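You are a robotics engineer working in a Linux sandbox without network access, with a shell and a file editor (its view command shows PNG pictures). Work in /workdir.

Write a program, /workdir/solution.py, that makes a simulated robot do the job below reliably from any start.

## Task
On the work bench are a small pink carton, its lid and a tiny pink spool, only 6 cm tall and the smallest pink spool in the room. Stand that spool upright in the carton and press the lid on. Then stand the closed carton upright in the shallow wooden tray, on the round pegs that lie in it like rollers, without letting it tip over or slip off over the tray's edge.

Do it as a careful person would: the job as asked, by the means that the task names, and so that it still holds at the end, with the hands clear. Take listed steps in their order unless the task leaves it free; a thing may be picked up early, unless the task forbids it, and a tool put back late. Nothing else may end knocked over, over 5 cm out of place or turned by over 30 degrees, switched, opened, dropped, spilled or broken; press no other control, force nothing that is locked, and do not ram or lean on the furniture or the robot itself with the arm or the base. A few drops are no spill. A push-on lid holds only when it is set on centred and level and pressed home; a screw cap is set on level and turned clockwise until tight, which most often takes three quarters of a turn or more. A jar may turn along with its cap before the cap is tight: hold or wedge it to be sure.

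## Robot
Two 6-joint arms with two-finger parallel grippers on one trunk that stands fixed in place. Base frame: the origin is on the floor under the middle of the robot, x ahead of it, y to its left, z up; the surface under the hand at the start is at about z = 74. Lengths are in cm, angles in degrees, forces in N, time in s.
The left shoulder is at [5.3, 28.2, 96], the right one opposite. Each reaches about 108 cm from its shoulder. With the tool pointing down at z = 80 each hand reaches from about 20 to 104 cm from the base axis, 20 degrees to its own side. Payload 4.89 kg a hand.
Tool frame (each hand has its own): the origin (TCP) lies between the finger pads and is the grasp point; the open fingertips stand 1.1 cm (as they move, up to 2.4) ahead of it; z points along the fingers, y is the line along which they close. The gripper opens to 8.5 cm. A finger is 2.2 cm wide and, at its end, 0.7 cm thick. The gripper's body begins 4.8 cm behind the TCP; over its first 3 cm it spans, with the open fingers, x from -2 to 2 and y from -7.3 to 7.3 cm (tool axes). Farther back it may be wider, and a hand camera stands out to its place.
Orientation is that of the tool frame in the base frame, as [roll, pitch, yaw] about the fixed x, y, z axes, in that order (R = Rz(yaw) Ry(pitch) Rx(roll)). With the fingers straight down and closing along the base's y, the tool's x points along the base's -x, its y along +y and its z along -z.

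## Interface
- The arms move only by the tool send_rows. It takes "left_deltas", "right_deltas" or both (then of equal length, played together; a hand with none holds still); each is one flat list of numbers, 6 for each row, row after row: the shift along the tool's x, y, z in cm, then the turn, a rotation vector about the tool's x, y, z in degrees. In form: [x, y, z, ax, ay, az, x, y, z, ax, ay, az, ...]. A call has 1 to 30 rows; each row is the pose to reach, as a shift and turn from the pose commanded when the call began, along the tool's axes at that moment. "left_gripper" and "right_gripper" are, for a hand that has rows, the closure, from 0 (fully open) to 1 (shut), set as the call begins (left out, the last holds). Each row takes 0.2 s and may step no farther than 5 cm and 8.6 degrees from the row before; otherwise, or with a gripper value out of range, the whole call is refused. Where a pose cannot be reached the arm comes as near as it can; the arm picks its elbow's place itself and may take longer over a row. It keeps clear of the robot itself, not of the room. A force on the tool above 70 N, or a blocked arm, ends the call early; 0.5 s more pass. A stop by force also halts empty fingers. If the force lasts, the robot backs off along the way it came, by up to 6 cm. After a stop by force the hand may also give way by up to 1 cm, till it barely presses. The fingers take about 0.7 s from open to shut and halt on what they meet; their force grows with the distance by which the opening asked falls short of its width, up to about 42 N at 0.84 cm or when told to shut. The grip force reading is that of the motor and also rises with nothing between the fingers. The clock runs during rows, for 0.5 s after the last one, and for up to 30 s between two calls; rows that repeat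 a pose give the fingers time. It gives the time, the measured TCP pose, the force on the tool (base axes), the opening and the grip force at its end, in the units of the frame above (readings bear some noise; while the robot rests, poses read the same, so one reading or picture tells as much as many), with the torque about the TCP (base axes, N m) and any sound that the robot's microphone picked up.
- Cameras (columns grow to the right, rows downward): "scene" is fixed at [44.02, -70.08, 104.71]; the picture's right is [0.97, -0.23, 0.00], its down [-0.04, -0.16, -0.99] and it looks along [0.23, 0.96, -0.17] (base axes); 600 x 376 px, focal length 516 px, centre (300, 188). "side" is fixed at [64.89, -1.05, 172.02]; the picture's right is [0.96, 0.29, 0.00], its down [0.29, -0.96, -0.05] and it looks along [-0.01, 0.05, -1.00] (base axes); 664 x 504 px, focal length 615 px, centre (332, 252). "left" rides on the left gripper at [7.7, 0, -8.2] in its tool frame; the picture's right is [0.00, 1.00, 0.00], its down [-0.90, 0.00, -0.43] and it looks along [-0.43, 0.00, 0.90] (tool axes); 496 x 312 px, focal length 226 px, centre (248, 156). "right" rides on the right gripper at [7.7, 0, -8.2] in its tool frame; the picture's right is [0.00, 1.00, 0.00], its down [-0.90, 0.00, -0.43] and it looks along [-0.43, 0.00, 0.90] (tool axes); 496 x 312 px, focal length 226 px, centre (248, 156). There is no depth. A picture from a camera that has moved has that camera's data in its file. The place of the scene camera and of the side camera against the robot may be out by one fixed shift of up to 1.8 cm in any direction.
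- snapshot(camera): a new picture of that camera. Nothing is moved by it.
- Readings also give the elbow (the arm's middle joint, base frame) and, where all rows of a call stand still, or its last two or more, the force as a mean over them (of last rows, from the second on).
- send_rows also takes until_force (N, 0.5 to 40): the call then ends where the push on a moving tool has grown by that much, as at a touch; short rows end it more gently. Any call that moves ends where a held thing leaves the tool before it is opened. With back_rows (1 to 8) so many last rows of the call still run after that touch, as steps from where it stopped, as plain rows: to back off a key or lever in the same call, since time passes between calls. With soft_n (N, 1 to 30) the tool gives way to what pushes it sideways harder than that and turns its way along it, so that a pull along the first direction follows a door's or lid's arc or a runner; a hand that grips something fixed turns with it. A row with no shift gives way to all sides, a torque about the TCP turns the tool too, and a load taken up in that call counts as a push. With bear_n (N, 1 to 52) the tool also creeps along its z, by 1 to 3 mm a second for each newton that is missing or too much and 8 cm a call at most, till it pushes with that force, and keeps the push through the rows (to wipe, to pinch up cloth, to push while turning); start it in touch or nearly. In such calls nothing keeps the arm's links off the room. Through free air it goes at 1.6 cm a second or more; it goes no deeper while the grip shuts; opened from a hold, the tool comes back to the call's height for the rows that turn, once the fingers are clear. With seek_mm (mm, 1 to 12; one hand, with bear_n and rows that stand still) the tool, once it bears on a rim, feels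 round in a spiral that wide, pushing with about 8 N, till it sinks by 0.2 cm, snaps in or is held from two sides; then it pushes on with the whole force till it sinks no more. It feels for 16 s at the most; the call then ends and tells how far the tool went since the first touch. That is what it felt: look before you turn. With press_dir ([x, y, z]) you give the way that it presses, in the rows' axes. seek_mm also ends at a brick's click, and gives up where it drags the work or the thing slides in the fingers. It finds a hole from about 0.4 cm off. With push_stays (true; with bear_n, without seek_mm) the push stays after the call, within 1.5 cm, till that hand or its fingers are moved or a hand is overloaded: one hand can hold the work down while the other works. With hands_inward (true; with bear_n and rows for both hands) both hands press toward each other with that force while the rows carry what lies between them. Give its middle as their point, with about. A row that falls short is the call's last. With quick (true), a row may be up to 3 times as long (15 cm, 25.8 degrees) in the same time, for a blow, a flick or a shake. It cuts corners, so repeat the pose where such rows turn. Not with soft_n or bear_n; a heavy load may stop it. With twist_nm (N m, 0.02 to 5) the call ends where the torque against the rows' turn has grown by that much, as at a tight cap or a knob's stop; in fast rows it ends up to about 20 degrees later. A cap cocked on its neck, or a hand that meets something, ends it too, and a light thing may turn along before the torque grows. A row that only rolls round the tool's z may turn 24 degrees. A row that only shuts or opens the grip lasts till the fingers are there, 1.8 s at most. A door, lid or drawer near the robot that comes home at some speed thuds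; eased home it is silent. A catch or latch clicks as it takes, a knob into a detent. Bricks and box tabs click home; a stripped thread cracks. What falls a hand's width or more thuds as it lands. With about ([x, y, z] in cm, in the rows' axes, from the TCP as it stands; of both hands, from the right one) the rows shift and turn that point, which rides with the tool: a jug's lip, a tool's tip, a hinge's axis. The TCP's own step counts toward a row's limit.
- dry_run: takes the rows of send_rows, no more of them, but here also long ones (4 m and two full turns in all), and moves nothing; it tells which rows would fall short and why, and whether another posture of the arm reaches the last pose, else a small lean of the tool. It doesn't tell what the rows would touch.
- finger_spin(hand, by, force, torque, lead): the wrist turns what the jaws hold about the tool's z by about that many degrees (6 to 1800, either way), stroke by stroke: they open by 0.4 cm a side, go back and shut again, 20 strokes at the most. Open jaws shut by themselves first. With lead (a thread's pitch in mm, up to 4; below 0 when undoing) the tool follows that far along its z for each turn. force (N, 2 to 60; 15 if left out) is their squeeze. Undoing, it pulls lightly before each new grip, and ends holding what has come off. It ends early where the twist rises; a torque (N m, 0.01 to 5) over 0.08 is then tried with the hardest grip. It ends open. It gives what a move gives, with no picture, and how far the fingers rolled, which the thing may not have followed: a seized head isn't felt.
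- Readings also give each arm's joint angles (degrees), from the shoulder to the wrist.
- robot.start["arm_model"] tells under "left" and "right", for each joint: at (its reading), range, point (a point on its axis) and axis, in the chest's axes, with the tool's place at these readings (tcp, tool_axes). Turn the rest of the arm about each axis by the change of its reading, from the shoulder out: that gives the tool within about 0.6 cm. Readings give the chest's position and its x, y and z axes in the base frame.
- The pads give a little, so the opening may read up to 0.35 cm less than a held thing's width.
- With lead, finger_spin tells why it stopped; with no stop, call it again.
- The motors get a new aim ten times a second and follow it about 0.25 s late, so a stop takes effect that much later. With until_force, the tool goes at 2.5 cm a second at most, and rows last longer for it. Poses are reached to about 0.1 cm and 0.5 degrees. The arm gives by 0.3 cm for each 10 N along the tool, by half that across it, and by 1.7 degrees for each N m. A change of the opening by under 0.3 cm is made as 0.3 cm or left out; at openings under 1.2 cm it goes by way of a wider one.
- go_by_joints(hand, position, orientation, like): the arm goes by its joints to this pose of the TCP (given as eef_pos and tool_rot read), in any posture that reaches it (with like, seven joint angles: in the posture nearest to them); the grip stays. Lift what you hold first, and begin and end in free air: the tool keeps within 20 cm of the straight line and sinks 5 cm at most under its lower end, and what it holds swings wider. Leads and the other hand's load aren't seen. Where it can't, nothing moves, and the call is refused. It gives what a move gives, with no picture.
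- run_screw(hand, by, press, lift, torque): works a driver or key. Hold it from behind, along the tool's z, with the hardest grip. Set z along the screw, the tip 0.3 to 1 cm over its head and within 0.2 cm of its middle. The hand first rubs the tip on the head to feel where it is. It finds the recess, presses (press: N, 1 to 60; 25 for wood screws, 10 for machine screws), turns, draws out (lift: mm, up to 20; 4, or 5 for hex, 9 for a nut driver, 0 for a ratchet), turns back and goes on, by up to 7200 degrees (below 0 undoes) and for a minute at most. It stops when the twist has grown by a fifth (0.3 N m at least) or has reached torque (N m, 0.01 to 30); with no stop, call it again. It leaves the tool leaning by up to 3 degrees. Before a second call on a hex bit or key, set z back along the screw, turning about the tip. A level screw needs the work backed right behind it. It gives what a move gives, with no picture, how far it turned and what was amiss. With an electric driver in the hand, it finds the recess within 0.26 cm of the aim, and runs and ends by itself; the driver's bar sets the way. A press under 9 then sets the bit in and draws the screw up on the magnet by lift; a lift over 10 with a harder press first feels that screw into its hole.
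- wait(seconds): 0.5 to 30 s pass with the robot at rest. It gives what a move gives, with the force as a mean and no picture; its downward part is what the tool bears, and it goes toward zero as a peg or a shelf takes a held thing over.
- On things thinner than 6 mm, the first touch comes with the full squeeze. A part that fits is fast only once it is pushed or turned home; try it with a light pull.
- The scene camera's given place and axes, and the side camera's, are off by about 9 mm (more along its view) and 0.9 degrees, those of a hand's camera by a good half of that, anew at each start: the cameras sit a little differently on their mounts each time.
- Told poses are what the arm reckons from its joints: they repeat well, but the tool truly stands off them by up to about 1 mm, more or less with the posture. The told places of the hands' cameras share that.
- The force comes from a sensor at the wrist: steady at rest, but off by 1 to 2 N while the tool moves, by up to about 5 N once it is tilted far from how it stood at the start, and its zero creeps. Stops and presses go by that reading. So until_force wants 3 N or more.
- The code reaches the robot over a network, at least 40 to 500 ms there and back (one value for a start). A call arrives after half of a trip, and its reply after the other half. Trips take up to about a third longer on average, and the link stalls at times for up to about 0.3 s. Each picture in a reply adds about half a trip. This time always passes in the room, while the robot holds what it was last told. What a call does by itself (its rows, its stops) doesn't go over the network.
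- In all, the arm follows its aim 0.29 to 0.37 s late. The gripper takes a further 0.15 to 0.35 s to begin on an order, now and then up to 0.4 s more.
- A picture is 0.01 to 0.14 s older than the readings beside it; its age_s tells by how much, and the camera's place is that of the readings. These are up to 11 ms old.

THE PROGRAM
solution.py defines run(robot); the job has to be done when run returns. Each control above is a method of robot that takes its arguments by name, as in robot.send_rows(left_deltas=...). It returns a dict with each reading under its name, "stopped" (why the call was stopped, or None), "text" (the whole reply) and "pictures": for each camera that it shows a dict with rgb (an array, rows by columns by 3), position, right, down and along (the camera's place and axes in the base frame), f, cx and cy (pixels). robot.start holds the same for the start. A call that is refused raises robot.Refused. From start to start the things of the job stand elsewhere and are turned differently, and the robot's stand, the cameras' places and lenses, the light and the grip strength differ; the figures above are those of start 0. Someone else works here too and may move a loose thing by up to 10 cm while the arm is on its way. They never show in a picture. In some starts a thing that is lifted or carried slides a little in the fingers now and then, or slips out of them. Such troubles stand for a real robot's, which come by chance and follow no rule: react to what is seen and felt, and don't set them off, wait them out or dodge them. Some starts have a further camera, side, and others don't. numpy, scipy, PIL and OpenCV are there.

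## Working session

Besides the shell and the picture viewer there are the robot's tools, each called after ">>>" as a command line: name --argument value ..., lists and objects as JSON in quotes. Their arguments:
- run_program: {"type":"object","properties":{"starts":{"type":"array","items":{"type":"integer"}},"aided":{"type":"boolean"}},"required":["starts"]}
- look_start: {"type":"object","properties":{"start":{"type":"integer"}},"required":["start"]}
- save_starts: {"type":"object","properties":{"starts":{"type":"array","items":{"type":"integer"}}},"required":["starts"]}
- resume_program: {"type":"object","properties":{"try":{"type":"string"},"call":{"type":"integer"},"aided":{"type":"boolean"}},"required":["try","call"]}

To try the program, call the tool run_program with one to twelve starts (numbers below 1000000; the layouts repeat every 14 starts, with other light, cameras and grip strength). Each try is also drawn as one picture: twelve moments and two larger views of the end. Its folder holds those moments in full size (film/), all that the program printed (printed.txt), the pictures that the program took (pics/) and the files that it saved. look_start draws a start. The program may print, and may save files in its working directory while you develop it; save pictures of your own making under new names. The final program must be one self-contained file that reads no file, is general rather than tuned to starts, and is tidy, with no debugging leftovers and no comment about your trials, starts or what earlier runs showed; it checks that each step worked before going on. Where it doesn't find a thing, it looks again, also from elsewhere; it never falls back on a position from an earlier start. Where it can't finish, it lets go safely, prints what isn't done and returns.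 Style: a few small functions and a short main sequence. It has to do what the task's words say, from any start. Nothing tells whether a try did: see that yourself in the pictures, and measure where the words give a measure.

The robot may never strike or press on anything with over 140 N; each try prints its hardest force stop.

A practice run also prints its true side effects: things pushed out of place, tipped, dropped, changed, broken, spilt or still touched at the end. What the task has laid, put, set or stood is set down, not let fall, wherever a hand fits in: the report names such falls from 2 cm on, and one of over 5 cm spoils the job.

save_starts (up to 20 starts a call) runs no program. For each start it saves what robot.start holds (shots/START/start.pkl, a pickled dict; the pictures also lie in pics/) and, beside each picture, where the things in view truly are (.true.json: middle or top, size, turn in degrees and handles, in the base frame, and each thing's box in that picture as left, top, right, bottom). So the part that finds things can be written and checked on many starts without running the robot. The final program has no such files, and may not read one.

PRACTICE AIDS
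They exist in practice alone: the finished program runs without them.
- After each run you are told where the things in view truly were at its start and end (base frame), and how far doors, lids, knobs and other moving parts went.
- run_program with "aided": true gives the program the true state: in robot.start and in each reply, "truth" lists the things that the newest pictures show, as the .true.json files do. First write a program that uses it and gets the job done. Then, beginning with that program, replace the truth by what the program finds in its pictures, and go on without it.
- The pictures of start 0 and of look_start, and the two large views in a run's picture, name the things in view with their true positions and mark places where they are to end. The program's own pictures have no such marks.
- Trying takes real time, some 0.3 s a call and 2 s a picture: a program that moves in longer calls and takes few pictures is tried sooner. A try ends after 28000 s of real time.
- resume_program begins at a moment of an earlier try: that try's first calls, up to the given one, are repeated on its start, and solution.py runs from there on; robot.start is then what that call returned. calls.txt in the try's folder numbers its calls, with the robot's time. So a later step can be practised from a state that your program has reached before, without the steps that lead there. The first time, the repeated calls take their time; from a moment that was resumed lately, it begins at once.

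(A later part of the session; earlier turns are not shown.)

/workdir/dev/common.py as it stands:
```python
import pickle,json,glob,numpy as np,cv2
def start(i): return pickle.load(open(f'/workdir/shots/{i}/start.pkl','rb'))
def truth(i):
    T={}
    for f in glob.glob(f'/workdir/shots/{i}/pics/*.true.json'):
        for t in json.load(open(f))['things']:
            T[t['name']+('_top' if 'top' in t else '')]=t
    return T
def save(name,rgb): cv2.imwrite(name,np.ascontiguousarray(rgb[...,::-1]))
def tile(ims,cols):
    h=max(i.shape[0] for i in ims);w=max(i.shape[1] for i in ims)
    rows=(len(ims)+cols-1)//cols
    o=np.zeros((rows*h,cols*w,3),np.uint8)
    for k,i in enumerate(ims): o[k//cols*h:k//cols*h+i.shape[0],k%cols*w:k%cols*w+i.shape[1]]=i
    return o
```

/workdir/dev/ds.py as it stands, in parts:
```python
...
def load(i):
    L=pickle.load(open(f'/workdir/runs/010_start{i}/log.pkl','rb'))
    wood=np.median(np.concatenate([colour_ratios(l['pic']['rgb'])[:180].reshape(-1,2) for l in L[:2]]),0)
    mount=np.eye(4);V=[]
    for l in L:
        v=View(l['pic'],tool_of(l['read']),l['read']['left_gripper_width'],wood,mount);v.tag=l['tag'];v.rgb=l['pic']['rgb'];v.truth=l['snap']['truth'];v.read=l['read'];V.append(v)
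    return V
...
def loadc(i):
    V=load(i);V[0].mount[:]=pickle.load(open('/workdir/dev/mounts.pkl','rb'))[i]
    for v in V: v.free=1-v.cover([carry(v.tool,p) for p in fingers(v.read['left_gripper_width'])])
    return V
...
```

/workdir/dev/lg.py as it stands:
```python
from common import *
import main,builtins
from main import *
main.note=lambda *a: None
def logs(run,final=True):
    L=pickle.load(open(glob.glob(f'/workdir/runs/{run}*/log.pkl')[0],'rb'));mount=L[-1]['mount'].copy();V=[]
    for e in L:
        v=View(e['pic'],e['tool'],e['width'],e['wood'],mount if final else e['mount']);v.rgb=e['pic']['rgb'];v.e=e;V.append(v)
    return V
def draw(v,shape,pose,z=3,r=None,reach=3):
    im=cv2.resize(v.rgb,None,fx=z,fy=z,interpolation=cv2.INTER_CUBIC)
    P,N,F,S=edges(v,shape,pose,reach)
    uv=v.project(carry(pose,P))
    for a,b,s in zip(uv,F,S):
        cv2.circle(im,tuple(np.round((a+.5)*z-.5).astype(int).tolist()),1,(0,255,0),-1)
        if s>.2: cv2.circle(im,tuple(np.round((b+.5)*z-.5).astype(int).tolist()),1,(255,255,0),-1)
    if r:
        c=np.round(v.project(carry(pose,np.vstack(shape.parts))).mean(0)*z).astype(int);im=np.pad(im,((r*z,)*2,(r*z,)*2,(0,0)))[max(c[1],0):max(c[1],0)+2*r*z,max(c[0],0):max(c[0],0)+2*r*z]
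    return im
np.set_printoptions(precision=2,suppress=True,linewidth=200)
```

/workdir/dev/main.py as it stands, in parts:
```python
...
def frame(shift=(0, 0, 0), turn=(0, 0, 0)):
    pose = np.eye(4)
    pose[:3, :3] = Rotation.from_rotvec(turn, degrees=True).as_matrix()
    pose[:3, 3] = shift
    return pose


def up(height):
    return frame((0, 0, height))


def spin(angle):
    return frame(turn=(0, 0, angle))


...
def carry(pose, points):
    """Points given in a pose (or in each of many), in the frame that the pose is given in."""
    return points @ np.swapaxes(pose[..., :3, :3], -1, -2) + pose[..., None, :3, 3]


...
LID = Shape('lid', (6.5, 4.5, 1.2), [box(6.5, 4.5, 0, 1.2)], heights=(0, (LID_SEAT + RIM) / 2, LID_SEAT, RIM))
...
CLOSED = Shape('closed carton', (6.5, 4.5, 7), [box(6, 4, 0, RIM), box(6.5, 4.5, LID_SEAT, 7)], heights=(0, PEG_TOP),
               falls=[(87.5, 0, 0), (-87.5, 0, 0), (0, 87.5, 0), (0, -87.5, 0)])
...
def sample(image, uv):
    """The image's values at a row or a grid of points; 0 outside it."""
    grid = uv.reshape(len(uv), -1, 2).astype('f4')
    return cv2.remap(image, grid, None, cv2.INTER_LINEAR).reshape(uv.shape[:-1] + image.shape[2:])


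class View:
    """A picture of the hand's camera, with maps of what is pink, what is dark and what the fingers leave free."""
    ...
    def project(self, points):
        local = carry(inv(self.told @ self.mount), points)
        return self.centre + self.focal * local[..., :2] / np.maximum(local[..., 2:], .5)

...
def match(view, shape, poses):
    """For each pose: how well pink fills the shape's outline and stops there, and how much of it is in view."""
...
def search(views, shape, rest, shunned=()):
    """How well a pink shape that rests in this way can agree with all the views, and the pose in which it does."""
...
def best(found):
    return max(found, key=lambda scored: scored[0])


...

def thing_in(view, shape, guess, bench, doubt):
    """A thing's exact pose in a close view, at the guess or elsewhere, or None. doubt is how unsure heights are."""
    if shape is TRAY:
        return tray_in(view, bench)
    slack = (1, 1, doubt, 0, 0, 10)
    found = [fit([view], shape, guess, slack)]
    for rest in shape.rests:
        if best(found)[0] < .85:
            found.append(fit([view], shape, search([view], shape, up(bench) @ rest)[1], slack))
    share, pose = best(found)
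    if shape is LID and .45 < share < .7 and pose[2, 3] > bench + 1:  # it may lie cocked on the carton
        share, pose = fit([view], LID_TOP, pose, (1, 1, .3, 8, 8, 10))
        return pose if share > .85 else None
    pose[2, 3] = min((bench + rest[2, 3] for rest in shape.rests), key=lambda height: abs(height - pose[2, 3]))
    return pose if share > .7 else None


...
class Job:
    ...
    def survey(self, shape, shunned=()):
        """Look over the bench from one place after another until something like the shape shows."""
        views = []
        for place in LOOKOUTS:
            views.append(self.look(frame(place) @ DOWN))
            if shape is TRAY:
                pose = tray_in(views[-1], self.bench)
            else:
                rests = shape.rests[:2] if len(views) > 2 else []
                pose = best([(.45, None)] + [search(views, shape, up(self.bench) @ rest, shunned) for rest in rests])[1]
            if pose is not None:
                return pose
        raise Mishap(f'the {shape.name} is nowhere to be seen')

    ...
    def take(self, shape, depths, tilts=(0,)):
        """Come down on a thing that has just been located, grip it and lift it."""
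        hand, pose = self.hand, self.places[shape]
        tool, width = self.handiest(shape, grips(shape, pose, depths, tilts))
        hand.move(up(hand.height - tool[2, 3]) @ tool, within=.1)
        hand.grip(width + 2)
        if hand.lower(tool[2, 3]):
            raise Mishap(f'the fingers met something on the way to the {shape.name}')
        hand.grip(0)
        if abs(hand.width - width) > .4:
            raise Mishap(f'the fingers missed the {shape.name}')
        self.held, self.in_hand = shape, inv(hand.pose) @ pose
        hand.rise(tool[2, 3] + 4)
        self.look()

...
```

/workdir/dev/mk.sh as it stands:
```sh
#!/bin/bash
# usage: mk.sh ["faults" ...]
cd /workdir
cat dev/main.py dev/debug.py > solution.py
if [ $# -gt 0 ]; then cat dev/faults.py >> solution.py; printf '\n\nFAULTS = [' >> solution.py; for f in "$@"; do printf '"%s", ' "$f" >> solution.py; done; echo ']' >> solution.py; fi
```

>>> run_program --starts '[29,31,38,39]'

```text
start 29: the program ran to its end; ended at 270 s after 174 calls; force stops 0; side effects: yarn spool tipped; label box tipped; picture: runs/019_start29/film.png
truly, at the start (base frame, cm): yarn spool middle [62.6, 4.2, 76.8], turned -17.0 degrees; label box top [48.8, -16.3, 74.4], turned 165.0 degrees; label box middle [48.8, -16.3, 77.4], turned 165.0 degrees; peg tray top [81.5, 17.5, 74.5], turned -90.0 degrees; pencil middle [80.0, -31.5, 74.4], turned -2.0 degrees; old warp slip middle [76.5, -22.5, 74.0], its own corners [[73.3, -15.9, 74.0], [72.2, -28.5, 74.0], [79.7, -29.2, 74.0], [80.8, -16.5, 74.0]], 100% lying open; box lid middle [60.0, -13.0, 74.6], turned -90.0 degrees; woven sample middle [82.7, -45.2, 74.1], its own corners [[72.1, -34.4, 74.2], [72.6, -56.1, 74.1], [92.6, -55.7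, 74.1], [92.1, -34.0, 74.1]], 100% lying open; start ring middle [72.8, 28.7, 74.3], turned -90.0 degrees; warp card middle [76.0, -8.0, 74.0], turned -86.0 degrees; zero key middle [79.2, 6.9, 77.5], slid to -0.0 (shut 0.0, open 0.4); spare peg middle [81.5, 20.3, 75.3], turned -90.0 degrees
truly, at the end (base frame, cm): yarn spool middle [61.1, 6.7, 75.9], turned 10.0 degrees; label box top [61.9, 3.7, 77.0], turned -168.0 degrees; label box middle [61.3, 6.6, 77.1], turned -168.0 degrees; peg tray top [81.5, 17.5, 74.5], turned -90.0 degrees; box lid middle [60.7, 9.5, 77.3], turned -168.0 degrees; zero key middle [79.2, 6.9, 77.5], slid to -0.0 (shut 0.0, open 0.4); count key middle [79.2, 3.5, 77.5], slid to -0.0 (shut 0.0, open 0.4); end counter middle [78.0, 5.0, 75.7], turned -90.0 degrees; spare peg middle [81.5, 14.3, 75.3], turned -90.0 degrees; warp card middle [76.0, -8.0, 74.0], turned -86.0 degrees; spare peg middle [81.5, 17.3, 75.3], turned -90.0 degrees; peg tray middle [81.5, 17.5, 75.4], turned -90.0 degrees; spare peg middle [81.5, 20.3, 75.3], turned -90.0 degrees; start ring middle [72.8, 28.7, 74.3], turned -90.0 degrees; old warp slip middle [76.5, -22.5, 74.0], its own corners [[73.3, -15.9, 74.0], [72.2, -28.5, 74.0], [79.7, -29.2, 74.0], [80.8, -16.5, 74.0]], 100% lying open; shuttle drawer middle [63.6, 30.7, 62.6], slid to 0.0 (shut 0.0, open 30.0)
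truly, parts that move: zero key slides from 0 (shut) to 4 (open) mm: -0 at the start, -0 to -0 on the way, -0 at the end; count key slides from 0 (shut) to 4 (open) mm: -0 at the start, -0 to -0 on the way, -0 at the end; tool drawer slides from 0 (shut) to 300 (open) mm: 0 at the start, 0 to 0 on the way, 0 at the end; shuttle drawer slides from 0 (shut) to 300 (open) mm: 0 at the start, 0 to 0 on the way, 0 at the end
FAULTS tumble:closed
stand_carton: the closed carton is not held as it should be
stand_carton: the fingers missed the closed carton
stand_carton: the fingers missed the closed carton
stand_carton: the fingers missed the closed carton
Not done: stand the carton on the pegs

start 31: the program ran to its end; ended at 305 s after 184 calls; force stops 0; side effects: none; picture: runs/019_start31/film.png
truly, at the start (base frame, cm): yarn spool middle [59.5, 18.3, 76.8], turned -9.0 degrees; label box top [65.4, -2.3, 74.4], turned 44.0 degrees; label box middle [65.4, -2.3, 77.4], turned 44.0 degrees; peg tray top [86.5, 17.5, 74.5], turned -90.0 degrees; box lid middle [65.0, -13.0, 74.6], turned -90.0 degrees; start ring middle [77.8, 28.7, 74.3], turned -90.0 degrees; spare peg middle [86.5, 20.3, 75.3], turned -90.0 degrees; spare peg middle [86.5, 17.3, 75.3], turned -90.0 degrees; old warp slip middle [81.5, -22.5, 74.0], its own corners [[78.3, -15.9, 74.0], [77.2, -28.5, 74.0], [84.7, -29.2, 74.0], [85.8, -16.5, 74.0]], 100% lying open; peg tray middle [86.5, 17.5, 75.4], turned -90.0 degrees; spare peg middle [86.5, 14.3, 75.3], turned -90.0 degrees; warp card middle [81.0, -8.0, 74.0], turned -86.0 degrees; zero key middle [84.2, 6.9, 77.5], slid to -0.0 (shut 0.0, open 0.4)
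truly, at the end (base frame, cm): yarn spool middle [86.4, 18.8, 79.3], turned -5.0 degrees; label box top [86.3, 18.7, 76.4], turned 0.0 degrees; label box middle [86.3, 18.7, 79.4], turned 0.0 degrees; peg tray top [86.5, 17.5, 74.5], turned -90.0 degrees; box lid middle [86.3, 18.7, 82.4], turned 0.0 degrees; zero key middle [84.2, 6.9, 77.5], slid to -0.0 (shut 0.0, open 0.4); count key middle [84.2, 3.5, 77.5], slid to -0.0 (shut 0.0, open 0.4); spare peg middle [86.5, 14.3, 75.3], turned -90.0 degrees; spare peg middle [86.5, 17.3, 75.3], turned -90.0 degrees; peg tray middle [86.5, 17.5, 75.4], turned -90.0 degrees; spare peg middle [86.5, 20.3, 75.3], turned -90.0 degrees; end counter middle [83.0, 5.0, 75.7], turned -90.0 degrees; warp cone middle [105.0, 22.0, 82.0], turned -90.0 degrees; start ring middle [77.8, 28.7, 74.3], turned -90.0 degrees; warp card middle [81.0, -8.0, 74.0], turned -86.0 degrees; yarn cone middle [117.5, 19.0, 81.0], turned -90.0 degrees
truly, parts that move: zero key slides from 0 (shut) to 4 (open) mm: -0 at the start, -0 to -0 on the way, -0 at the end; count key slides from 0 (shut) to 4 (open) mm: -0 at the start, -0 to -0 on the way, -0 at the end; tool drawer slides from 0 (shut) to 300 (open) mm: 0 at the start, 0 to 0 on the way, 0 at the end; shuttle drawer slides from 0 (shut) to 300 (open) mm: 0 at the start, 0 to 0 on the way, 0 at the end
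FAULTS topple:spool
stand_spool: the spool is not held as it should be
Done.

start 38: the program ran to its end; ended at 547 s after 371 calls; force stops 0; side effects: yarn spool tipped; label box tipped; picture: runs/019_start38/film.png
truly, at the start (base frame, cm): yarn spool middle [65.3, 10.3, 76.8], turned 2.0 degrees; label box top [74.9, 6.0, 74.4], turned 38.0 degrees; label box middle [74.9, 6.0, 77.4], turned 38.0 degrees; peg tray top [86.5, 17.5, 74.5], turned -90.0 degrees; box lid middle [65.0, -13.0, 74.6], turned -90.0 degrees; old warp slip middle [81.5, -22.5, 74.0], its own corners [[78.3, -15.9, 74.0], [77.2, -28.5, 74.0], [84.7, -29.2, 74.0], [85.8, -16.5, 74.0]], 100% lying open; warp card middle [81.0, -8.0, 74.0], turned -86.0 degrees; start ring middle [77.8, 28.7, 74.3], turned -90.0 degrees; pencil middle [85.0, -31.5, 74.4], turned -2.0 degrees; count key middle [84.2, 3.5, 77.5], slid to -0.0 (shut 0.0, open 0.4); end counter middle [83.0, 5.0, 75.7], turned -90.0 degrees; zero key middle [84.2, 6.9, 77.5], slid to -0.0 (shut 0.0, open 0.4); shuttle drawer middle [68.6, 30.7, 62.6], slid to 0.0 (shut 0.0, open 30.0); spare peg middle [86.5, 20.3, 75.3], turned -90.0 degrees; spare peg middle [86.5, 17.3, 75.3], turned -90.0 degrees; peg tray middle [86.5, 17.5, 75.4], turned -90.0 degrees
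truly, at the end (base frame, cm): yarn spool middle [76.9, 3.6, 77.3], turned 46.0 degrees; label box top [74.8, 5.9, 76.6], turned 38.0 degrees; label box middle [76.3, 4.0, 78.5], turned 38.0 degrees; peg tray top [86.5, 17.5, 74.5], turned -90.0 degrees; box lid middle [77.7, 2.2, 80.3], turned -143.0 degrees; count key middle [84.2, 3.5, 77.5], slid to -0.0 (shut 0.0, open 0.4); zero key middle [84.2, 6.9, 77.5], slid to -0.0 (shut 0.0, open 0.4); warp card middle [81.0, -8.0, 74.0], turned -86.0 degrees; end counter middle [83.0, 5.0, 75.7], turned -90.0 degrees; old warp slip middle [81.5, -22.5, 74.0], its own corners [[78.3, -15.9, 74.0], [77.2, -28.5, 74.0], [84.7, -29.2, 74.0], [85.8, -16.5, 74.0]], 100% lying open; spare peg middle [86.5, 14.3, 75.3], turned -90.0 degrees; spare peg middle [86.5, 17.3, 75.3], turned -90.0 degrees; peg tray middle [86.5, 17.5, 75.4], turned -90.0 degrees; spare peg middle [86.5, 20.3, 75.3], turned -90.0 degrees; pencil middle [85.0, -31.5, 74.4], turned -2.0 degrees; leftover yarn middle [104.1, -13.4, 75.7]
truly, parts that move: count key slides from 0 (shut) to 4 (open) mm: -0 at the start, -0 to -0 on the way, -0 at the end; zero key slides from 0 (shut) to 4 (open) mm: -0 at the start, -0 to -0 on the way, -0 at the end; shuttle drawer slides from 0 (shut) to 300 (open) mm: 0 at the start, 0 to 0 on the way, 0 at the end
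FAULTS topple:spool topple:closed
stand_spool: the spool is not held as it should be
stand_carton: the closed carton does not come to rest where it should
stand_carton: the closed carton is nowhere to be seen
stand_carton: the closed carton is nowhere to be seen
stand_carton: the closed carton is nowhere to be seen
Not done: stand the carton on the pegs

start 39: the program ran to its end; ended at 133 s after 86 calls; force stops 0; side effects: none; picture: runs/019_start39/film.png
truly, at the start (base frame, cm): yarn spool middle [66.7, 9.9, 76.8], turned 51.0 degrees; label box top [52.4, 3.8, 74.4], turned 39.0 degrees; label box middle [52.4, 3.8, 77.4], turned 39.0 degrees; peg tray top [86.5, 22.5, 74.5], turned -90.0 degrees; pencil middle [85.0, -26.5, 74.4], turned -2.0 degrees; old warp slip middle [81.5, -17.5, 74.0], its own corners [[78.3, -10.9, 74.0], [77.2, -23.5, 74.0], [84.7, -24.2, 74.0], [85.8, -11.5, 74.0]], 100% lying open; woven sample middle [87.7, -40.2, 74.1], its own corners [[77.1, -29.4, 74.2], [77.6, -51.1, 74.1], [97.6, -50.7, 74.1], [97.1, -29.0, 74.1]], 100% lying open; box lid middle [65.0, -8.0, 74.6], turned -90.0 degrees; start ring middle [77.8, 33.7, 74.3], turned -90.0 degrees; tool drawer middle [68.6, -31.8, 62.6], slid to 0.0 (shut 0.0, open 30.0); warp card middle [81.0, -3.0, 74.0], turned -86.0 degrees; shuttle drawer middle [68.6, 35.7, 62.6], slid to 0.0 (shut 0.0, open 30.0); spare peg middle [86.5, 25.3, 75.3], turned -90.0 degrees; spare peg middle [86.5, 22.3, 75.3], turned -90.0 degrees; peg tray middle [86.5, 22.5, 75.4], turned -90.0 degrees
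truly, at the end (base frame, cm): yarn spool middle [66.7, 9.9, 76.8], turned 51.0 degrees; label box top [52.4, 3.8, 74.4], turned 39.0 degrees; label box middle [52.4, 3.8, 77.4], turned 39.0 degrees; peg tray top [86.5, 22.5, 74.5], turned -90.0 degrees; box lid middle [65.0, -8.0, 74.6], turned -90.0 degrees; count key middle [84.2, 8.5, 77.5], slid to -0.0 (shut 0.0, open 0.4); end counter middle [83.0, 10.0, 75.7], turned -90.0 degrees; zero key middle [84.2, 11.9, 77.5], slid to -0.0 (shut 0.0, open 0.4); warp card middle [81.0, -3.0, 74.0], turned -86.0 degrees
truly, parts that move: tool drawer slides from 0 (shut) to 300 (open) mm: 0 at the start, 0 to 0 on the way, 0 at the end; shuttle drawer slides from 0 (shut) to 300 (open) mm: 0 at the start, 0 to 0 on the way, 0 at the end; zero key slides from 0 (shut) to 4 (open) mm: -0 at the start, -0 to -0 on the way, -0 at the end; count key slides from 0 (shut) to 4 (open) mm: -0 at the start, -0 to -0 on the way, -0 at the end
FAULTS topple:closed
calibrate: the views of the lid do not agree
calibrate: the views of the lid do not agree
calibrate: the views of the lid do not agree
calibrate: the views of the lid do not agree
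Not done: measure the bench, stand the spool in the carton, press the lid on, stand the carton on the pegs
```

```bash
cd /workdir; sed -n 1,24p runs/019_start39/notes.txt | cut -c1-150; echo; grep -E "fit top" runs/013_start39/notes.txt | cut -c1-150; echo ....; grep -E "^##|^thing|^took|^bare|^lower" runs/019_start29/notes.txt | tail -8 | cut -c1-110;  echo ......; grep -E "^##|^thing|^took|^bare|^lower|^held" runs/019_start38/notes.txt | tail -32 | cut -c1-110
```

```text
-- look 0 t 4.2 [60.01, 23.96, 107.92, -0.1, -1.0]
-- look 1 t 6.6 [60.07, 2.05, 108.07, -0.1, -1.0]
-- look 2 t 8.9 [60.08, -19.97, 108.17, 0.5, -1.0]
   search lid 3 0.66 [64.5, -9.0, 74.0, -0.0, 1.0]
   search lid 3 0.69 [51.5, 3.0, 80.3, 135.0, 1.0]
-- look 3 t 12.1 [55.43, -0.93, 87.51, -45.4, -1.0]
   fit lid 1 0.93 [51.39, 3.65, 79.38, 128.97, 1.0]
thing lid [51.39, 3.65, 79.8, 128.97, 1.0]
-- look 4 t 14.2 [51.47, 3.66, 103.73, -40.1, -1.0]
-- look 5 t 17.8 [44.5, 9.44, 93.86, -130.2, -1.0]
-- look 6 t 19.7 [51.39, 3.59, 90.77, -130.1, -1.0]
-- look 7 t 23.2 [51.4, 3.64, 90.86, -40.2, -1.0]
-- look 8 t 26.8 [51.39, 3.64, 90.75, 49.9, -1.0]
-- look 9 t 28.6 [44.52, 9.51, 93.79, 49.8, -1.0]
-- look 10 t 31.6 [47.58, 6.88, 90.77, 114.5, -1.0]
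   fit top of the lid 1 0.75 [51.82, 3.11, 79.8, 127.03, 1.0]
   fit top of the lid 3 0.75 [52.24, 3.59, 79.8, 127.5, 1.0]
   fit top of the lid 7 0.64 [52.36, 3.79, 79.8, 126.75, 1.0] [1.19, -0.35, -2.16] [-1.78, -1.07, 1.76]
   fit top of the lid 7 0.62 [52.39, 3.86, 79.8, 126.62, 1.0] [1.14, -0.53, -2.48] [-2.27, -0.74, 1.87]
## calibrate: the views of the lid do not agree
-- look 11 t 44.7 [54.84, -0.63, 87.54, -51.4, -1.0]
   fit lid 1 0.94 [51.38, 3.68, 79.39, 128.94, 1.0]
thing lid [51.38, 3.68, 79.8, 128.94, 1.0]
-- look 12 t 46.8 [51.38, 3.61, 103.86, -39.9, -1.0]

....
lower 4 to 78.74 False 78.72 w 6.53 None
## stand_carton: the fingers missed the closed carton
thing closed carton [61.94, 3.24, 76.91, 101.81, 0.04]
bare [57.5, -8.5, 73.91, -0.0, 1.0]
thing closed carton [61.97, 3.23, 76.91, 101.89, 0.04]
lower 4 to 78.74 False 78.76 w 6.53 None
## stand_carton: the fingers missed the closed carton
## Not done: stand the carton on the pegs
......
lower 4 to 81.97 True 82.34 w 4.48 stopped in row 10 (left hand): the force on the tool changed by as much as 
lower 12 to 81.34 True 82.22 w 4.48 stopped in row 5 (left hand): the force on the tool changed by as much as 
lower 30 to 80.65 True 83.42 w 0.0 stopped in row 12 (left hand): the force on the tool changed by as much as 
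thing closed carton [75.0, 5.87, 74.08, 128.07, 1.0]
lower 4 to 80.64 False 80.61 w 6.46 None
held closed carton [-0.12, 0.1, 0.17] [0.15, -0.19, -0.06]
took closed carton 4.48 [75.01, 5.98, 84.59, -51.9, -1.0]
## FAULT drop closed carton [61.99, 1.97, 81.1, -0.04, -0.57]
held closed carton [-2.02, 0.11, -1.29] [0.12, -6.38, -0.56]
thing tray [86.4, 17.37, 74.08, 179.81, 1.0]
lower 3 to 80.73 True 83.22 w 3.9 stopped in row 4 (left hand): the force on the tool changed by as much as wa
## stand_carton: the closed carton does not come to rest where it should
lower 3 to 74.08 True 81.77 w 3.9 stopped in row 15 (left hand): the force on the tool changed by as much as w
thing closed carton None
thing closed carton None
thing closed carton None
thing closed carton None
thing closed carton None
thing closed carton None
## stand_carton: the closed carton is nowhere to be seen
thing closed carton None
thing closed carton None
thing closed carton None
thing closed carton None
thing closed carton None
## stand_carton: the closed carton is nowhere to be seen
thing closed carton None
thing closed carton None
thing closed carton None
thing closed carton None
## stand_carton: the closed carton is nowhere to be seen
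## Not done: stand the carton on the pegs
```

```bash
cd /workdir; cat > /tmp/t.py <<'E'
import sys,re; sys.path.insert(0,'/workdir/dev')
from lg import *
def plain(v,pose):
    grid=np.array([[(x,y,1.2) for x in np.arange(-2.6,2.61,.2)] for y in np.arange(-1.6,1.61,.2)])
    uv=v.project(carry(pose,grid)); g=sample(v.grey,uv)[sample(v.free,uv)>.99]
    a,b=np.percentile(g,(10,90)); return a/b
lids=[];cartons=[]
for d in sorted(glob.glob('/workdir/runs/01[4-9]_*/log.pkl')):
    r=d.split('/')[-2]
    L=pickle.load(open(d,'rb'))
    if len(L)<5: continue
    k=None;n=0
    for line in open(d.replace('log.pkl','notes.txt')):
        m=re.match(r'-- look (\d+)',line)
        if m:k=int(m[1])
        m=re.match(r'thing (lid|carton) (\[.*\])',line)
        if not m: continue
        e=L[k]
        if e['held']: continue
        v=View(e['pic'],e['tool'],e['width'],e['wood'],e['mount'].copy()); x=eval(m[2]); p=frame(x[:3])@spin(x[3])
        if m[1]=='lid': lids.append((r,k,round(x[2]),round(plain(v,p),2)))
        elif n<3: n+=1; cartons.append(round(plain(v,p@up(5.6)),2))
print([l for l in lids if l[3]<.9 or l[2]>76], len(lids)); print(np.sort([l[3] for l in lids])); print(np.sort(cartons))
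E
python3 /tmp/t.py
```

```text
[('015_start30', 40, 74, np.float64(0.87)), ('015_start30', 41, 74, np.float64(0.87)), ('015_start30', 42, 74, np.float64(0.87)), ('015_start30', 43, 74, np.float64(0.88)), ('016_start30', 32, 74, np.float64(0.86)), ('016_start30', 33, 74, np.float64(0.86)), ('018_start33', 32, 81, np.float64(0.97)), ('019_start39', 3, 80, np.float64(0.29)), ('019_start39', 11, 80, np.float64(0.27)), ('019_start39', 19, 80, np.float64(0.26)), ('019_start39', 27, 80, np.float64(0.25))] 50
[0.25 0.26 0.27 0.29 0.86 0.86 0.87 0.87 0.87 0.88 0.9  0.91 0.93 0.93 0.93 0.93 0.93 0.94 0.94 0.95 0.95 0.95 0.96 0.96 0.96 0.97 0.97 0.97 0.97 0.97 0.97 0.97 0.97 0.97 0.97 0.98 0.98 0.98 0.98
 0.98 0.98 0.98 0.98 0.98 0.98 0.98 0.98 0.98 0.99 0.99]
[0.05 0.06 0.07 0.07 0.07 0.09 0.09 0.1  0.11 0.12 0.12 0.14 0.15 0.15 0.17 0.17 0.18 0.18 0.18 0.18 0.19 0.19 0.19 0.2  0.2  0.21 0.21 0.21 0.22 0.22 0.22 0.22 0.23 0.23 0.23 0.23 0.24 0.28 0.29
 0.29 0.31 0.32 0.32 0.34]
```

```bash
cd /workdir; python3 - <<'E'
p='/workdir/dev/main.py'; s=open(p).read()
def rep(a,b):
    global s
    assert s.count(a)==1,a
    s=s.replace(a,b)
rep('''def thing_in(view''','''def hollow(view, lid):
    """Whether what shows at this pose of the lid is not a plain face, but the carton's open mouth."""
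    face = np.array([[(x, y, LID.size[2]) for x in np.arange(-2.6, 2.61, .2)] for y in np.arange(-1.6, 1.61, .2)])
    dim, bright = np.percentile(sample(view.grey, view.project(carry(lid, face))), (10, 90))
    return dim < .55 * bright


def thing_in(view''')
rep('''    share, pose = best(found)
    if shape is LID and .45''','''    share, pose = best(found)
    if shape is LID and hollow(view, pose):
        return None
    if shape is LID and .45''')
rep('''                rests = shape.rests[:2] if len(views) > 2 else []
                pose = best([(.45, None)] + [search(views, shape, up(self.bench) @ rest, shunned) for rest in rests])[1]
''','''                found = (search(views, shape, up(self.bench) @ rest, shunned) for rest in shape.rests[:2])
                pose = next((pose for score, pose in found if score > .45), None) if len(views) > 2 else None
''')
rep("if abs(hand.width - width) > .4:","if not -.7 < hand.width - width < .4:")
open(p,'w').write(s)
E
awk 'length>120' dev/main.py; dev/mk.sh "29=tumble:closed" "33=late:lid"
```

```text
(no output)
```

>>> run_program --starts '[29,33,39,27,28]'

```text
start 29: the program ran to its end; ended at 351 s after 224 calls; force stops 0; side effects: yarn spool tipped; label box tipped; picture: runs/020_start29/film.png
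truly, at the start (base frame, cm): yarn spool middle [62.6, 4.2, 76.8], turned -17.0 degrees; label box top [48.8, -16.3, 74.4], turned 165.0 degrees; label box middle [48.8, -16.3, 77.4], turned 165.0 degrees; peg tray top [81.5, 17.5, 74.5], turned -90.0 degrees; pencil middle [80.0, -31.5, 74.4], turned -2.0 degrees; old warp slip middle [76.5, -22.5, 74.0], its own corners [[73.3, -15.9, 74.0], [72.2, -28.5, 74.0], [79.7, -29.2, 74.0], [80.8, -16.5, 74.0]], 100% lying open; box lid middle [60.0, -13.0, 74.6], turned -90.0 degrees; woven sample middle [82.7, -45.2, 74.1], its own corners [[72.1, -34.4, 74.2], [72.6, -56.1, 74.1], [92.6, -55.7, 74.1], [92.1, -34.0, 74.1]], 100% lying open; start ring middle [72.8, 28.7, 74.3], turned -90.0 degrees; warp card middle [76.0, -8.0, 74.0], turned -86.0 degrees; zero key middle [79.2, 6.9, 77.5], slid to -0.0 (shut 0.0, open 0.4); spare peg middle [81.5, 20.3, 75.3], turned -90.0 degrees
truly, at the end (base frame, cm): yarn spool middle [57.0, -10.2, 75.7], turned -14.0 degrees; label box top [56.4, -13.2, 77.0], turned 166.0 degrees; label box middle [57.1, -10.3, 77.0], turned 166.0 degrees; peg tray top [81.5, 17.5, 74.5], turned -90.0 degrees; box lid middle [58.1, -6.0, 77.2], turned 166.0 degrees; warp card middle [76.0, -8.0, 74.0], turned -86.0 degrees; count key middle [79.2, 3.5, 77.5], slid to -0.0 (shut 0.0, open 0.4); end counter middle [78.0, 5.0, 75.7], turned -90.0 degrees; zero key middle [79.2, 6.9, 77.5], slid to -0.0 (shut 0.0, open 0.4); old warp slip middle [76.5, -22.5, 74.0], its own corners [[73.3, -15.9, 74.0], [72.2, -28.5, 74.0], [79.7, -29.2, 74.0], [80.8, -16.5, 74.0]], 100% lying open; pencil middle [80.0, -31.5, 74.4], turned -2.0 degrees; spare peg middle [81.5, 14.3, 75.3], turned -90.0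 degrees; spare peg middle [81.5, 17.3, 75.3], turned -90.0 degrees; peg tray middle [81.5, 17.5, 75.4], turned -90.0 degrees; spare peg middle [81.5, 20.3, 75.3], turned -90.0 degrees
truly, parts that move: zero key slides from 0 (shut) to 4 (open) mm: -0 at the start, -0 to -0 on the way, -0 at the end; count key slides from 0 (shut) to 4 (open) mm: -0 at the start, -0 to -0 on the way, -0 at the end; tool drawer slides from 0 (shut) to 300 (open) mm: 0 at the start, 0 to 0 on the way, 0 at the end; shuttle drawer slides from 0 (shut) to 300 (open) mm: 0 at the start, 0 to 0 on the way, 0 at the end
FAULTS tumble:closed
stand_carton: the closed carton is not held as it should be
stand_carton: the closed carton does not come to rest where it should
stand_carton: the closed carton is not held as it should be
stand_carton: the closed carton is not held as it should be
Not done: stand the carton on the pegs

start 33: the program ran to its end; ended at 214 s after 153 calls; force stops 0; side effects: none; picture: runs/020_start33/film.png
truly, at the start (base frame, cm): yarn spool middle [62.9, 36.6, 76.8], turned 18.0 degrees; label box top [74.9, 3.6, 74.4], turned -74.0 degrees; label box middle [74.9, 3.6, 77.4], turned -74.0 degrees; peg tray top [86.5, 17.5, 74.5], turned -90.0 degrees; box lid middle [65.0, -13.0, 74.6], turned -90.0 degrees; start ring middle [77.8, 28.7, 74.3], turned -90.0 degrees; spare peg middle [86.5, 20.3, 75.3], turned -90.0 degrees; spare peg middle [86.5, 17.3, 75.3], turned -90.0 degrees; peg tray middle [86.5, 17.5, 75.4], turned -90.0 degrees; spare peg middle [86.5, 14.3, 75.3], turned -90.0 degrees; warp card middle [81.0, -8.0, 74.0], turned -86.0 degrees; old warp slip middle [81.5, -22.5, 74.0], its own corners [[78.3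, -15.9, 74.0], [77.2, -28.5, 74.0], [84.7, -29.2, 74.0], [85.8, -16.5, 74.0]], 100% lying open; zero key middle [84.2, 6.9, 77.5], slid to -0.0 (shut 0.0, open 0.4); shuttle drawer middle [68.6, 30.7, 62.6], slid to 0.0 (shut 0.0, open 30.0); warp yarn middle [91.9, 46.5, 74.2]; end counter middle [83.0, 5.0, 75.7], turned -90.0 degrees
truly, at the end (base frame, cm): yarn spool middle [86.5, 18.7, 79.3], turned -166.0 degrees; label box top [86.5, 18.7, 76.4], turned -180.0 degrees; label box middle [86.5, 18.7, 79.4], turned -180.0 degrees; peg tray top [86.5, 17.5, 74.5], turned -90.0 degrees; box lid middle [86.5, 18.7, 82.4], turned 180.0 degrees; zero key middle [84.2, 6.9, 77.5], slid to -0.0 (shut 0.0, open 0.4); count key middle [84.2, 3.5, 77.5], slid to -0.0 (shut 0.0, open 0.4); spare peg middle [86.5, 14.3, 75.3], turned -90.0 degrees; spare peg middle [86.5, 17.3, 75.3], turned -90.0 degrees; peg tray middle [86.5, 17.5, 75.4], turned -90.0 degrees; spare peg middle [86.5, 20.3, 75.3], turned -90.0 degrees; end counter middle [83.0, 5.0, 75.7], turned -90.0 degrees; warp cone middle [105.0, 22.0, 82.0], turned -90.0 degrees; start ring middle [77.8, 28.7, 74.3], turned -90.0 degrees; warp card middle [81.0, -8.0, 74.0], turned -86.0 degrees; yarn cone middle [117.0, 7.5, 81.0], turned -90.0 degrees
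truly, parts that move: zero key slides from 0 (shut) to 4 (open) mm: -0 at the start, -0 to -0 on the way, -0 at the end; shuttle drawer slides from 0 (shut) to 300 (open) mm: 0 at the start, 0 to 0 on the way, 0 at the end; count key slides from 0 (shut) to 4 (open) mm: -0 at the start, -0 to -0 on the way, -0 at the end; tool drawer slides from 0 (shut) to 300 (open) mm: 0 at the start, 0 to 0 on the way, 0 at the end
FAULTS late:lid
close_carton: the lid is not held as it should be
Done.

start 39: the program ran to its end; ended at 178 s after 120 calls; force stops 0; side effects: none; picture: runs/020_start39/film.png
truly, at the start (base frame, cm): yarn spool middle [66.7, 9.9, 76.8], turned 51.0 degrees; label box top [52.4, 3.8, 74.4], turned 39.0 degrees; label box middle [52.4, 3.8, 77.4], turned 39.0 degrees; peg tray top [86.5, 22.5, 74.5], turned -90.0 degrees; pencil middle [85.0, -26.5, 74.4], turned -2.0 degrees; old warp slip middle [81.5, -17.5, 74.0], its own corners [[78.3, -10.9, 74.0], [77.2, -23.5, 74.0], [84.7, -24.2, 74.0], [85.8, -11.5, 74.0]], 100% lying open; woven sample middle [87.7, -40.2, 74.1], its own corners [[77.1, -29.4, 74.2], [77.6, -51.1, 74.1], [97.6, -50.7, 74.1], [97.1, -29.0, 74.1]], 100% lying open; box lid middle [65.0, -8.0, 74.6], turned -90.0 degrees; start ring middle [77.8, 33.7, 74.3], turned -90.0 degrees; tool drawer middle [68.6, -31.8, 62.6], slid to 0.0 (shut 0.0, open 30.0); warp card middle [81.0, -3.0, 74.0], turned -86.0 degrees; shuttle drawer middle [68.6, 35.7, 62.6], slid to 0.0 (shut 0.0, open 30.0); spare peg middle [86.5, 25.3, 75.3], turned -90.0 degrees; spare peg middle [86.5, 22.3, 75.3], turned -90.0 degrees; peg tray middle [86.5, 22.5, 75.4], turned -90.0 degrees
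truly, at the end (base frame, cm): yarn spool middle [86.2, 21.1, 79.3], turned 49.0 degrees; label box top [86.2, 21.1, 76.4], turned -1.0 degrees; label box middle [86.2, 21.1, 79.4], turned -1.0 degrees; peg tray top [86.5, 22.5, 74.5], turned -90.0 degrees; box lid middle [86.2, 21.1, 82.4], turned 180.0 degrees; zero key middle [84.2, 11.9, 77.5], slid to -0.0 (shut 0.0, open 0.4); count key middle [84.2, 8.5, 77.5], slid to -0.0 (shut 0.0, open 0.4); spare peg middle [86.5, 19.3, 75.3], turned -90.0 degrees; end counter middle [83.0, 10.0, 75.7], turned -90.0 degrees; spare peg middle [86.5, 22.3, 75.3], turned -90.0 degrees; peg tray middle [86.5, 22.5, 75.4], turned -90.0 degrees; spare peg middle [86.5, 25.3, 75.3], turned -90.0 degrees; warp cone middle [105.0, 27.0, 82.0], turned -90.0 degrees; warp card middle [81.0, -3.0, 74.0], turned -86.0 degrees; start ring middle [77.8, 33.7, 74.3], turned -90.0 degrees; yarn cone middle [117.0, 12.5, 81.0], turned -90.0 degrees
truly, parts that move: tool drawer slides from 0 (shut) to 300 (open) mm: 0 at the start, 0 to 0 on the way, 0 at the end; shuttle drawer slides from 0 (shut) to 300 (open) mm: 0 at the start, 0 to 0 on the way, 0 at the end; zero key slides from 0 (shut) to 4 (open) mm: -0 at the start, -0 to -0 on the way, -0 at the end; count key slides from 0 (shut) to 4 (open) mm: -0 at the start, -0 to -0 on the way, -0 at the end
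FAULTS 
Done.

start 27: the program ran to its end; ended at 180 s after 117 calls; force stops 0; side effects: none; picture: runs/020_start27/film.png
truly, at the start (base frame, cm): yarn spool middle [74.4, 29.8, 76.8], turned -70.0 degrees; label box top [56.4, -8.1, 74.4], turned -111.0 degrees; label box middle [56.4, -8.1, 77.4], turned -111.0 degrees; peg tray top [86.5, 12.5, 74.5], turned -90.0 degrees; box lid middle [65.0, -18.0, 74.6], turned -90.0 degrees; start ring middle [77.8, 23.7, 74.3], turned -90.0 degrees; old warp slip middle [81.5, -27.5, 74.0], its own corners [[78.3, -20.9, 74.0], [77.2, -33.5, 74.0], [84.7, -34.2, 74.0], [85.8, -21.5, 74.0]], 100% lying open; warp card middle [81.0, -13.0, 74.0], turned -86.0 degrees; spare peg middle [86.5, 15.3, 75.3], turned -90.0 degrees; spare peg middle [86.5, 12.3, 75.3], turned -90.0 degrees; count key middle [84.2, -1.5, 77.5], slid to -0.0 (shut 0.0, open 0.4); pencil middle [85.0, -36.5, 74.4], turned -2.0 degrees; peg tray middle [86.5, 12.5, 75.4], turned -90.0 degrees; spare peg middle [86.5, 9.3, 75.3], turned -90.0 degrees; end counter middle [83.0, 0.0, 75.7], turned -90.0 degrees; zero key middle [84.2, 1.9, 77.5], slid to -0.0 (shut 0.0, open 0.4)
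truly, at the end (base frame, cm): yarn spool middle [86.3, 13.7, 79.3], turned 113.0 degrees; label box top [86.4, 13.6, 76.4], turned 180.0 degrees; label box middle [86.4, 13.6, 79.4], turned 180.0 degrees; peg tray top [86.5, 12.5, 74.5], turned -90.0 degrees; box lid middle [86.4, 13.6, 82.4], turned 180.0 degrees; zero key middle [84.2, 1.9, 77.5], slid to -0.0 (shut 0.0, open 0.4); count key middle [84.2, -1.5, 77.5], slid to -0.0 (shut 0.0, open 0.4); spare peg middle [86.5, 9.3, 75.3], turned -90.0 degrees; spare peg middle [86.5, 12.3, 75.3], turned -90.0 degrees; peg tray middle [86.5, 12.5, 75.4], turned -90.0 degrees; spare peg middle [86.5, 15.3, 75.3], turned -90.0 degrees; end counter middle [83.0, 0.0, 75.7], turned -90.0 degrees; warp cone middle [105.0, 17.0, 82.0], turned -90.0 degrees; start ring middle [77.8, 23.7, 74.3], turned -90.0 degrees; warp card middle [81.0, -13.0, 74.0], turned -86.0 degrees; yarn cone middle [117.0, 2.5, 81.0], turned -90.0 degrees
truly, parts that move: count key slides from 0 (shut) to 4 (open) mm: -0 at the start, -0 to -0 on the way, -0 at the end; zero key slides from 0 (shut) to 4 (open) mm: -0 at the start, -0 to -0 on the way, -0 at the end; shuttle drawer slides from 0 (shut) to 300 (open) mm: 0 at the start, 0 to 0 on the way, 0 at the end
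FAULTS 
Done.

start 28: the program ran to its end; ended at 191 s after 121 calls; force stops 0; side effects: none; picture: runs/020_start28/film.png
truly, at the start (base frame, cm): yarn spool middle [60.9, -5.3, 76.8], turned -58.0 degrees; label box top [69.3, 18.1, 74.4], turned 82.0 degrees; label box middle [69.3, 18.1, 77.4], turned 82.0 degrees; peg tray top [91.5, 17.5, 74.5], turned -90.0 degrees; box lid middle [70.0, -13.0, 74.6], turned -90.0 degrees; start ring middle [82.8, 28.7, 74.3], turned -90.0 degrees; shuttle drawer middle [73.6, 30.7, 62.6], slid to 0.0 (shut 0.0, open 30.0)
truly, at the end (base frame, cm): yarn spool middle [90.2, 18.5, 79.3], turned -58.0 degrees; label box top [90.2, 18.7, 76.4], turned -180.0 degrees; label box middle [90.2, 18.7, 79.4], turned -180.0 degrees; peg tray top [91.5, 17.5, 74.5], turned -90.0 degrees; box lid middle [90.2, 18.7, 82.4], turned 1.0 degrees; zero key middle [89.2, 6.9, 77.5], slid to -0.0 (shut 0.0, open 0.4); count key middle [89.2, 3.5, 77.5], slid to -0.0 (shut 0.0, open 0.4); spare peg middle [91.5, 14.3, 75.3], turned -90.0 degrees; spare peg middle [91.5, 17.3, 75.3], turned -90.0 degrees; peg tray middle [91.5, 17.5, 75.4], turned -90.0 degrees; spare peg middle [91.5, 20.3, 75.3], turned -90.0 degrees; end counter middle [88.0, 5.0, 75.7], turned -90.0 degrees; warp cone middle [110.0, 22.0, 82.0], turned -90.0 degrees; start ring middle [82.8, 28.7, 74.3], turned -90.0 degrees; warp card middle [86.0, -8.0, 74.0], turned -86.0 degrees; yarn cone middle [122.0, 7.5, 81.0], turned -90.0 degrees
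truly, parts that move: shuttle drawer slides from 0 (shut) to 300 (open) mm: 0 at the start, 0 to 0 on the way, 0 at the end; count key slides from 0 (shut) to 4 (open) mm: -0 at the start, -0 to -0 on the way, -0 at the end; zero key slides from 0 (shut) to 4 (open) mm: -0 at the start, -0 to -0 on the way, -0 at the end; tool drawer slides from 0 (shut) to 300 (open) mm: 0 at the start, 0 to 0 on the way, 0 at the end
FAULTS 
Done.
```

```bash
cd /workdir; grep -E "^##|^thing|^took|^bare|^lower|^held" runs/020_start29/notes.txt | tail -34 | cut -c1-110
```

```text
## stand_carton: the closed carton is not held as it should be
thing closed carton None
thing closed carton [64.85, 2.17, 76.89, 76.13, 0.04]
thing closed carton [64.84, 2.17, 76.89, 76.19, 0.04]
bare [57.5, -8.0, 73.89, -0.0, 1.0]
thing closed carton [64.81, 2.19, 76.89, 75.96, 0.04]
lower 4 to 78.72 False 78.71 w 6.49 None
held closed carton [-0.09, 0.01, 0.16] [0.08, 1.04, -0.26]
took closed carton 3.91 [65.74, 6.07, 82.7, -104.1, -1.0]
held closed carton [0.06, -0.04, 0.02] [0.03, -0.7, 0.42]
lower 3 to 77.88 True 78.72 w 3.91 stopped in row 13 (left hand): the force on the tool changed by as much as 
thing closed carton [56.45, -12.35, 76.89, 76.16, 0.04]
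lower 4 to 78.33 False 78.31 w 6.53 None
held closed carton [-0.21, -0.01, 0.03] [0.03, -1.32, -0.12]
took closed carton 4.49 [57.88, -6.48, 82.28, -104.07, -0.73]
held closed carton [-0.07, -0.06, 0.0] [-0.05, 0.17, 0.04]
lower 3 to 79.21 True 81.53 w 4.49 stopped in row 6 (left hand): the force on the tool changed by as much as w
## stand_carton: the closed carton does not come to rest where it should
lower 3 to 73.89 True 78.31 w 4.49 stopped in row 23 (left hand): the force on the tool changed by as much as 
thing closed carton [56.62, -12.12, 76.89, 76.25, 0.04]
bare [58.5, 16.0, 73.89, -0.0, 1.0]
thing closed carton [56.6, -12.11, 76.89, 76.42, 0.04]
lower 4 to 78.72 False 78.65 w 6.53 None
held closed carton None
## stand_carton: the closed carton is not held as it should be
lower 3 to 73.89 True 78.68 w 3.91 stopped in row 20 (left hand): the force on the tool changed by as much as 
thing closed carton [56.56, -12.11, 76.89, 76.17, 0.04]
bare [59.0, 16.0, 73.89, -0.0, 1.0]
thing closed carton [56.57, -12.12, 76.89, 76.02, 0.04]
lower 4 to 78.72 False 78.77 w 6.53 None
held closed carton None
## stand_carton: the closed carton is not held as it should be
lower 3 to 73.89 True 78.72 w 3.91 stopped in row 20 (left hand): the force on the tool changed by as much as 
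## Not done: stand the carton on the pegs
```

```bash
cd /workdir; cat > /tmp/t.py <<'E'
import sys; sys.path.insert(0,'/workdir/dev')
from lg import *
V=logs('020_start29')
idx=[i for i,v in enumerate(V) if v.e['held']=='closed carton']
print(idx,len(V))
sel=[idx[2]-1,idx[3]+1,idx[4],idx[5],idx[5]+7,idx[6]]
ims=[]
for i in sel:
    v=V[i]; im=v.rgb.copy()
    if v.e['held']: im=cv2.resize(draw(v,CLOSED,v.tool@v.e['in_hand'],z=2),None,fx=.5,fy=.5,interpolation=cv2.INTER_AREA)
    cv2.putText(im,str(i),(5,20),0,.7,(255,255,255),2); ims.append(im)
save('/tmp/a.png',tile(ims,3))
E
python3 /tmp/t.py
```

```text
[28, 29, 39, 40, 42, 43, 48, 53] 54
```

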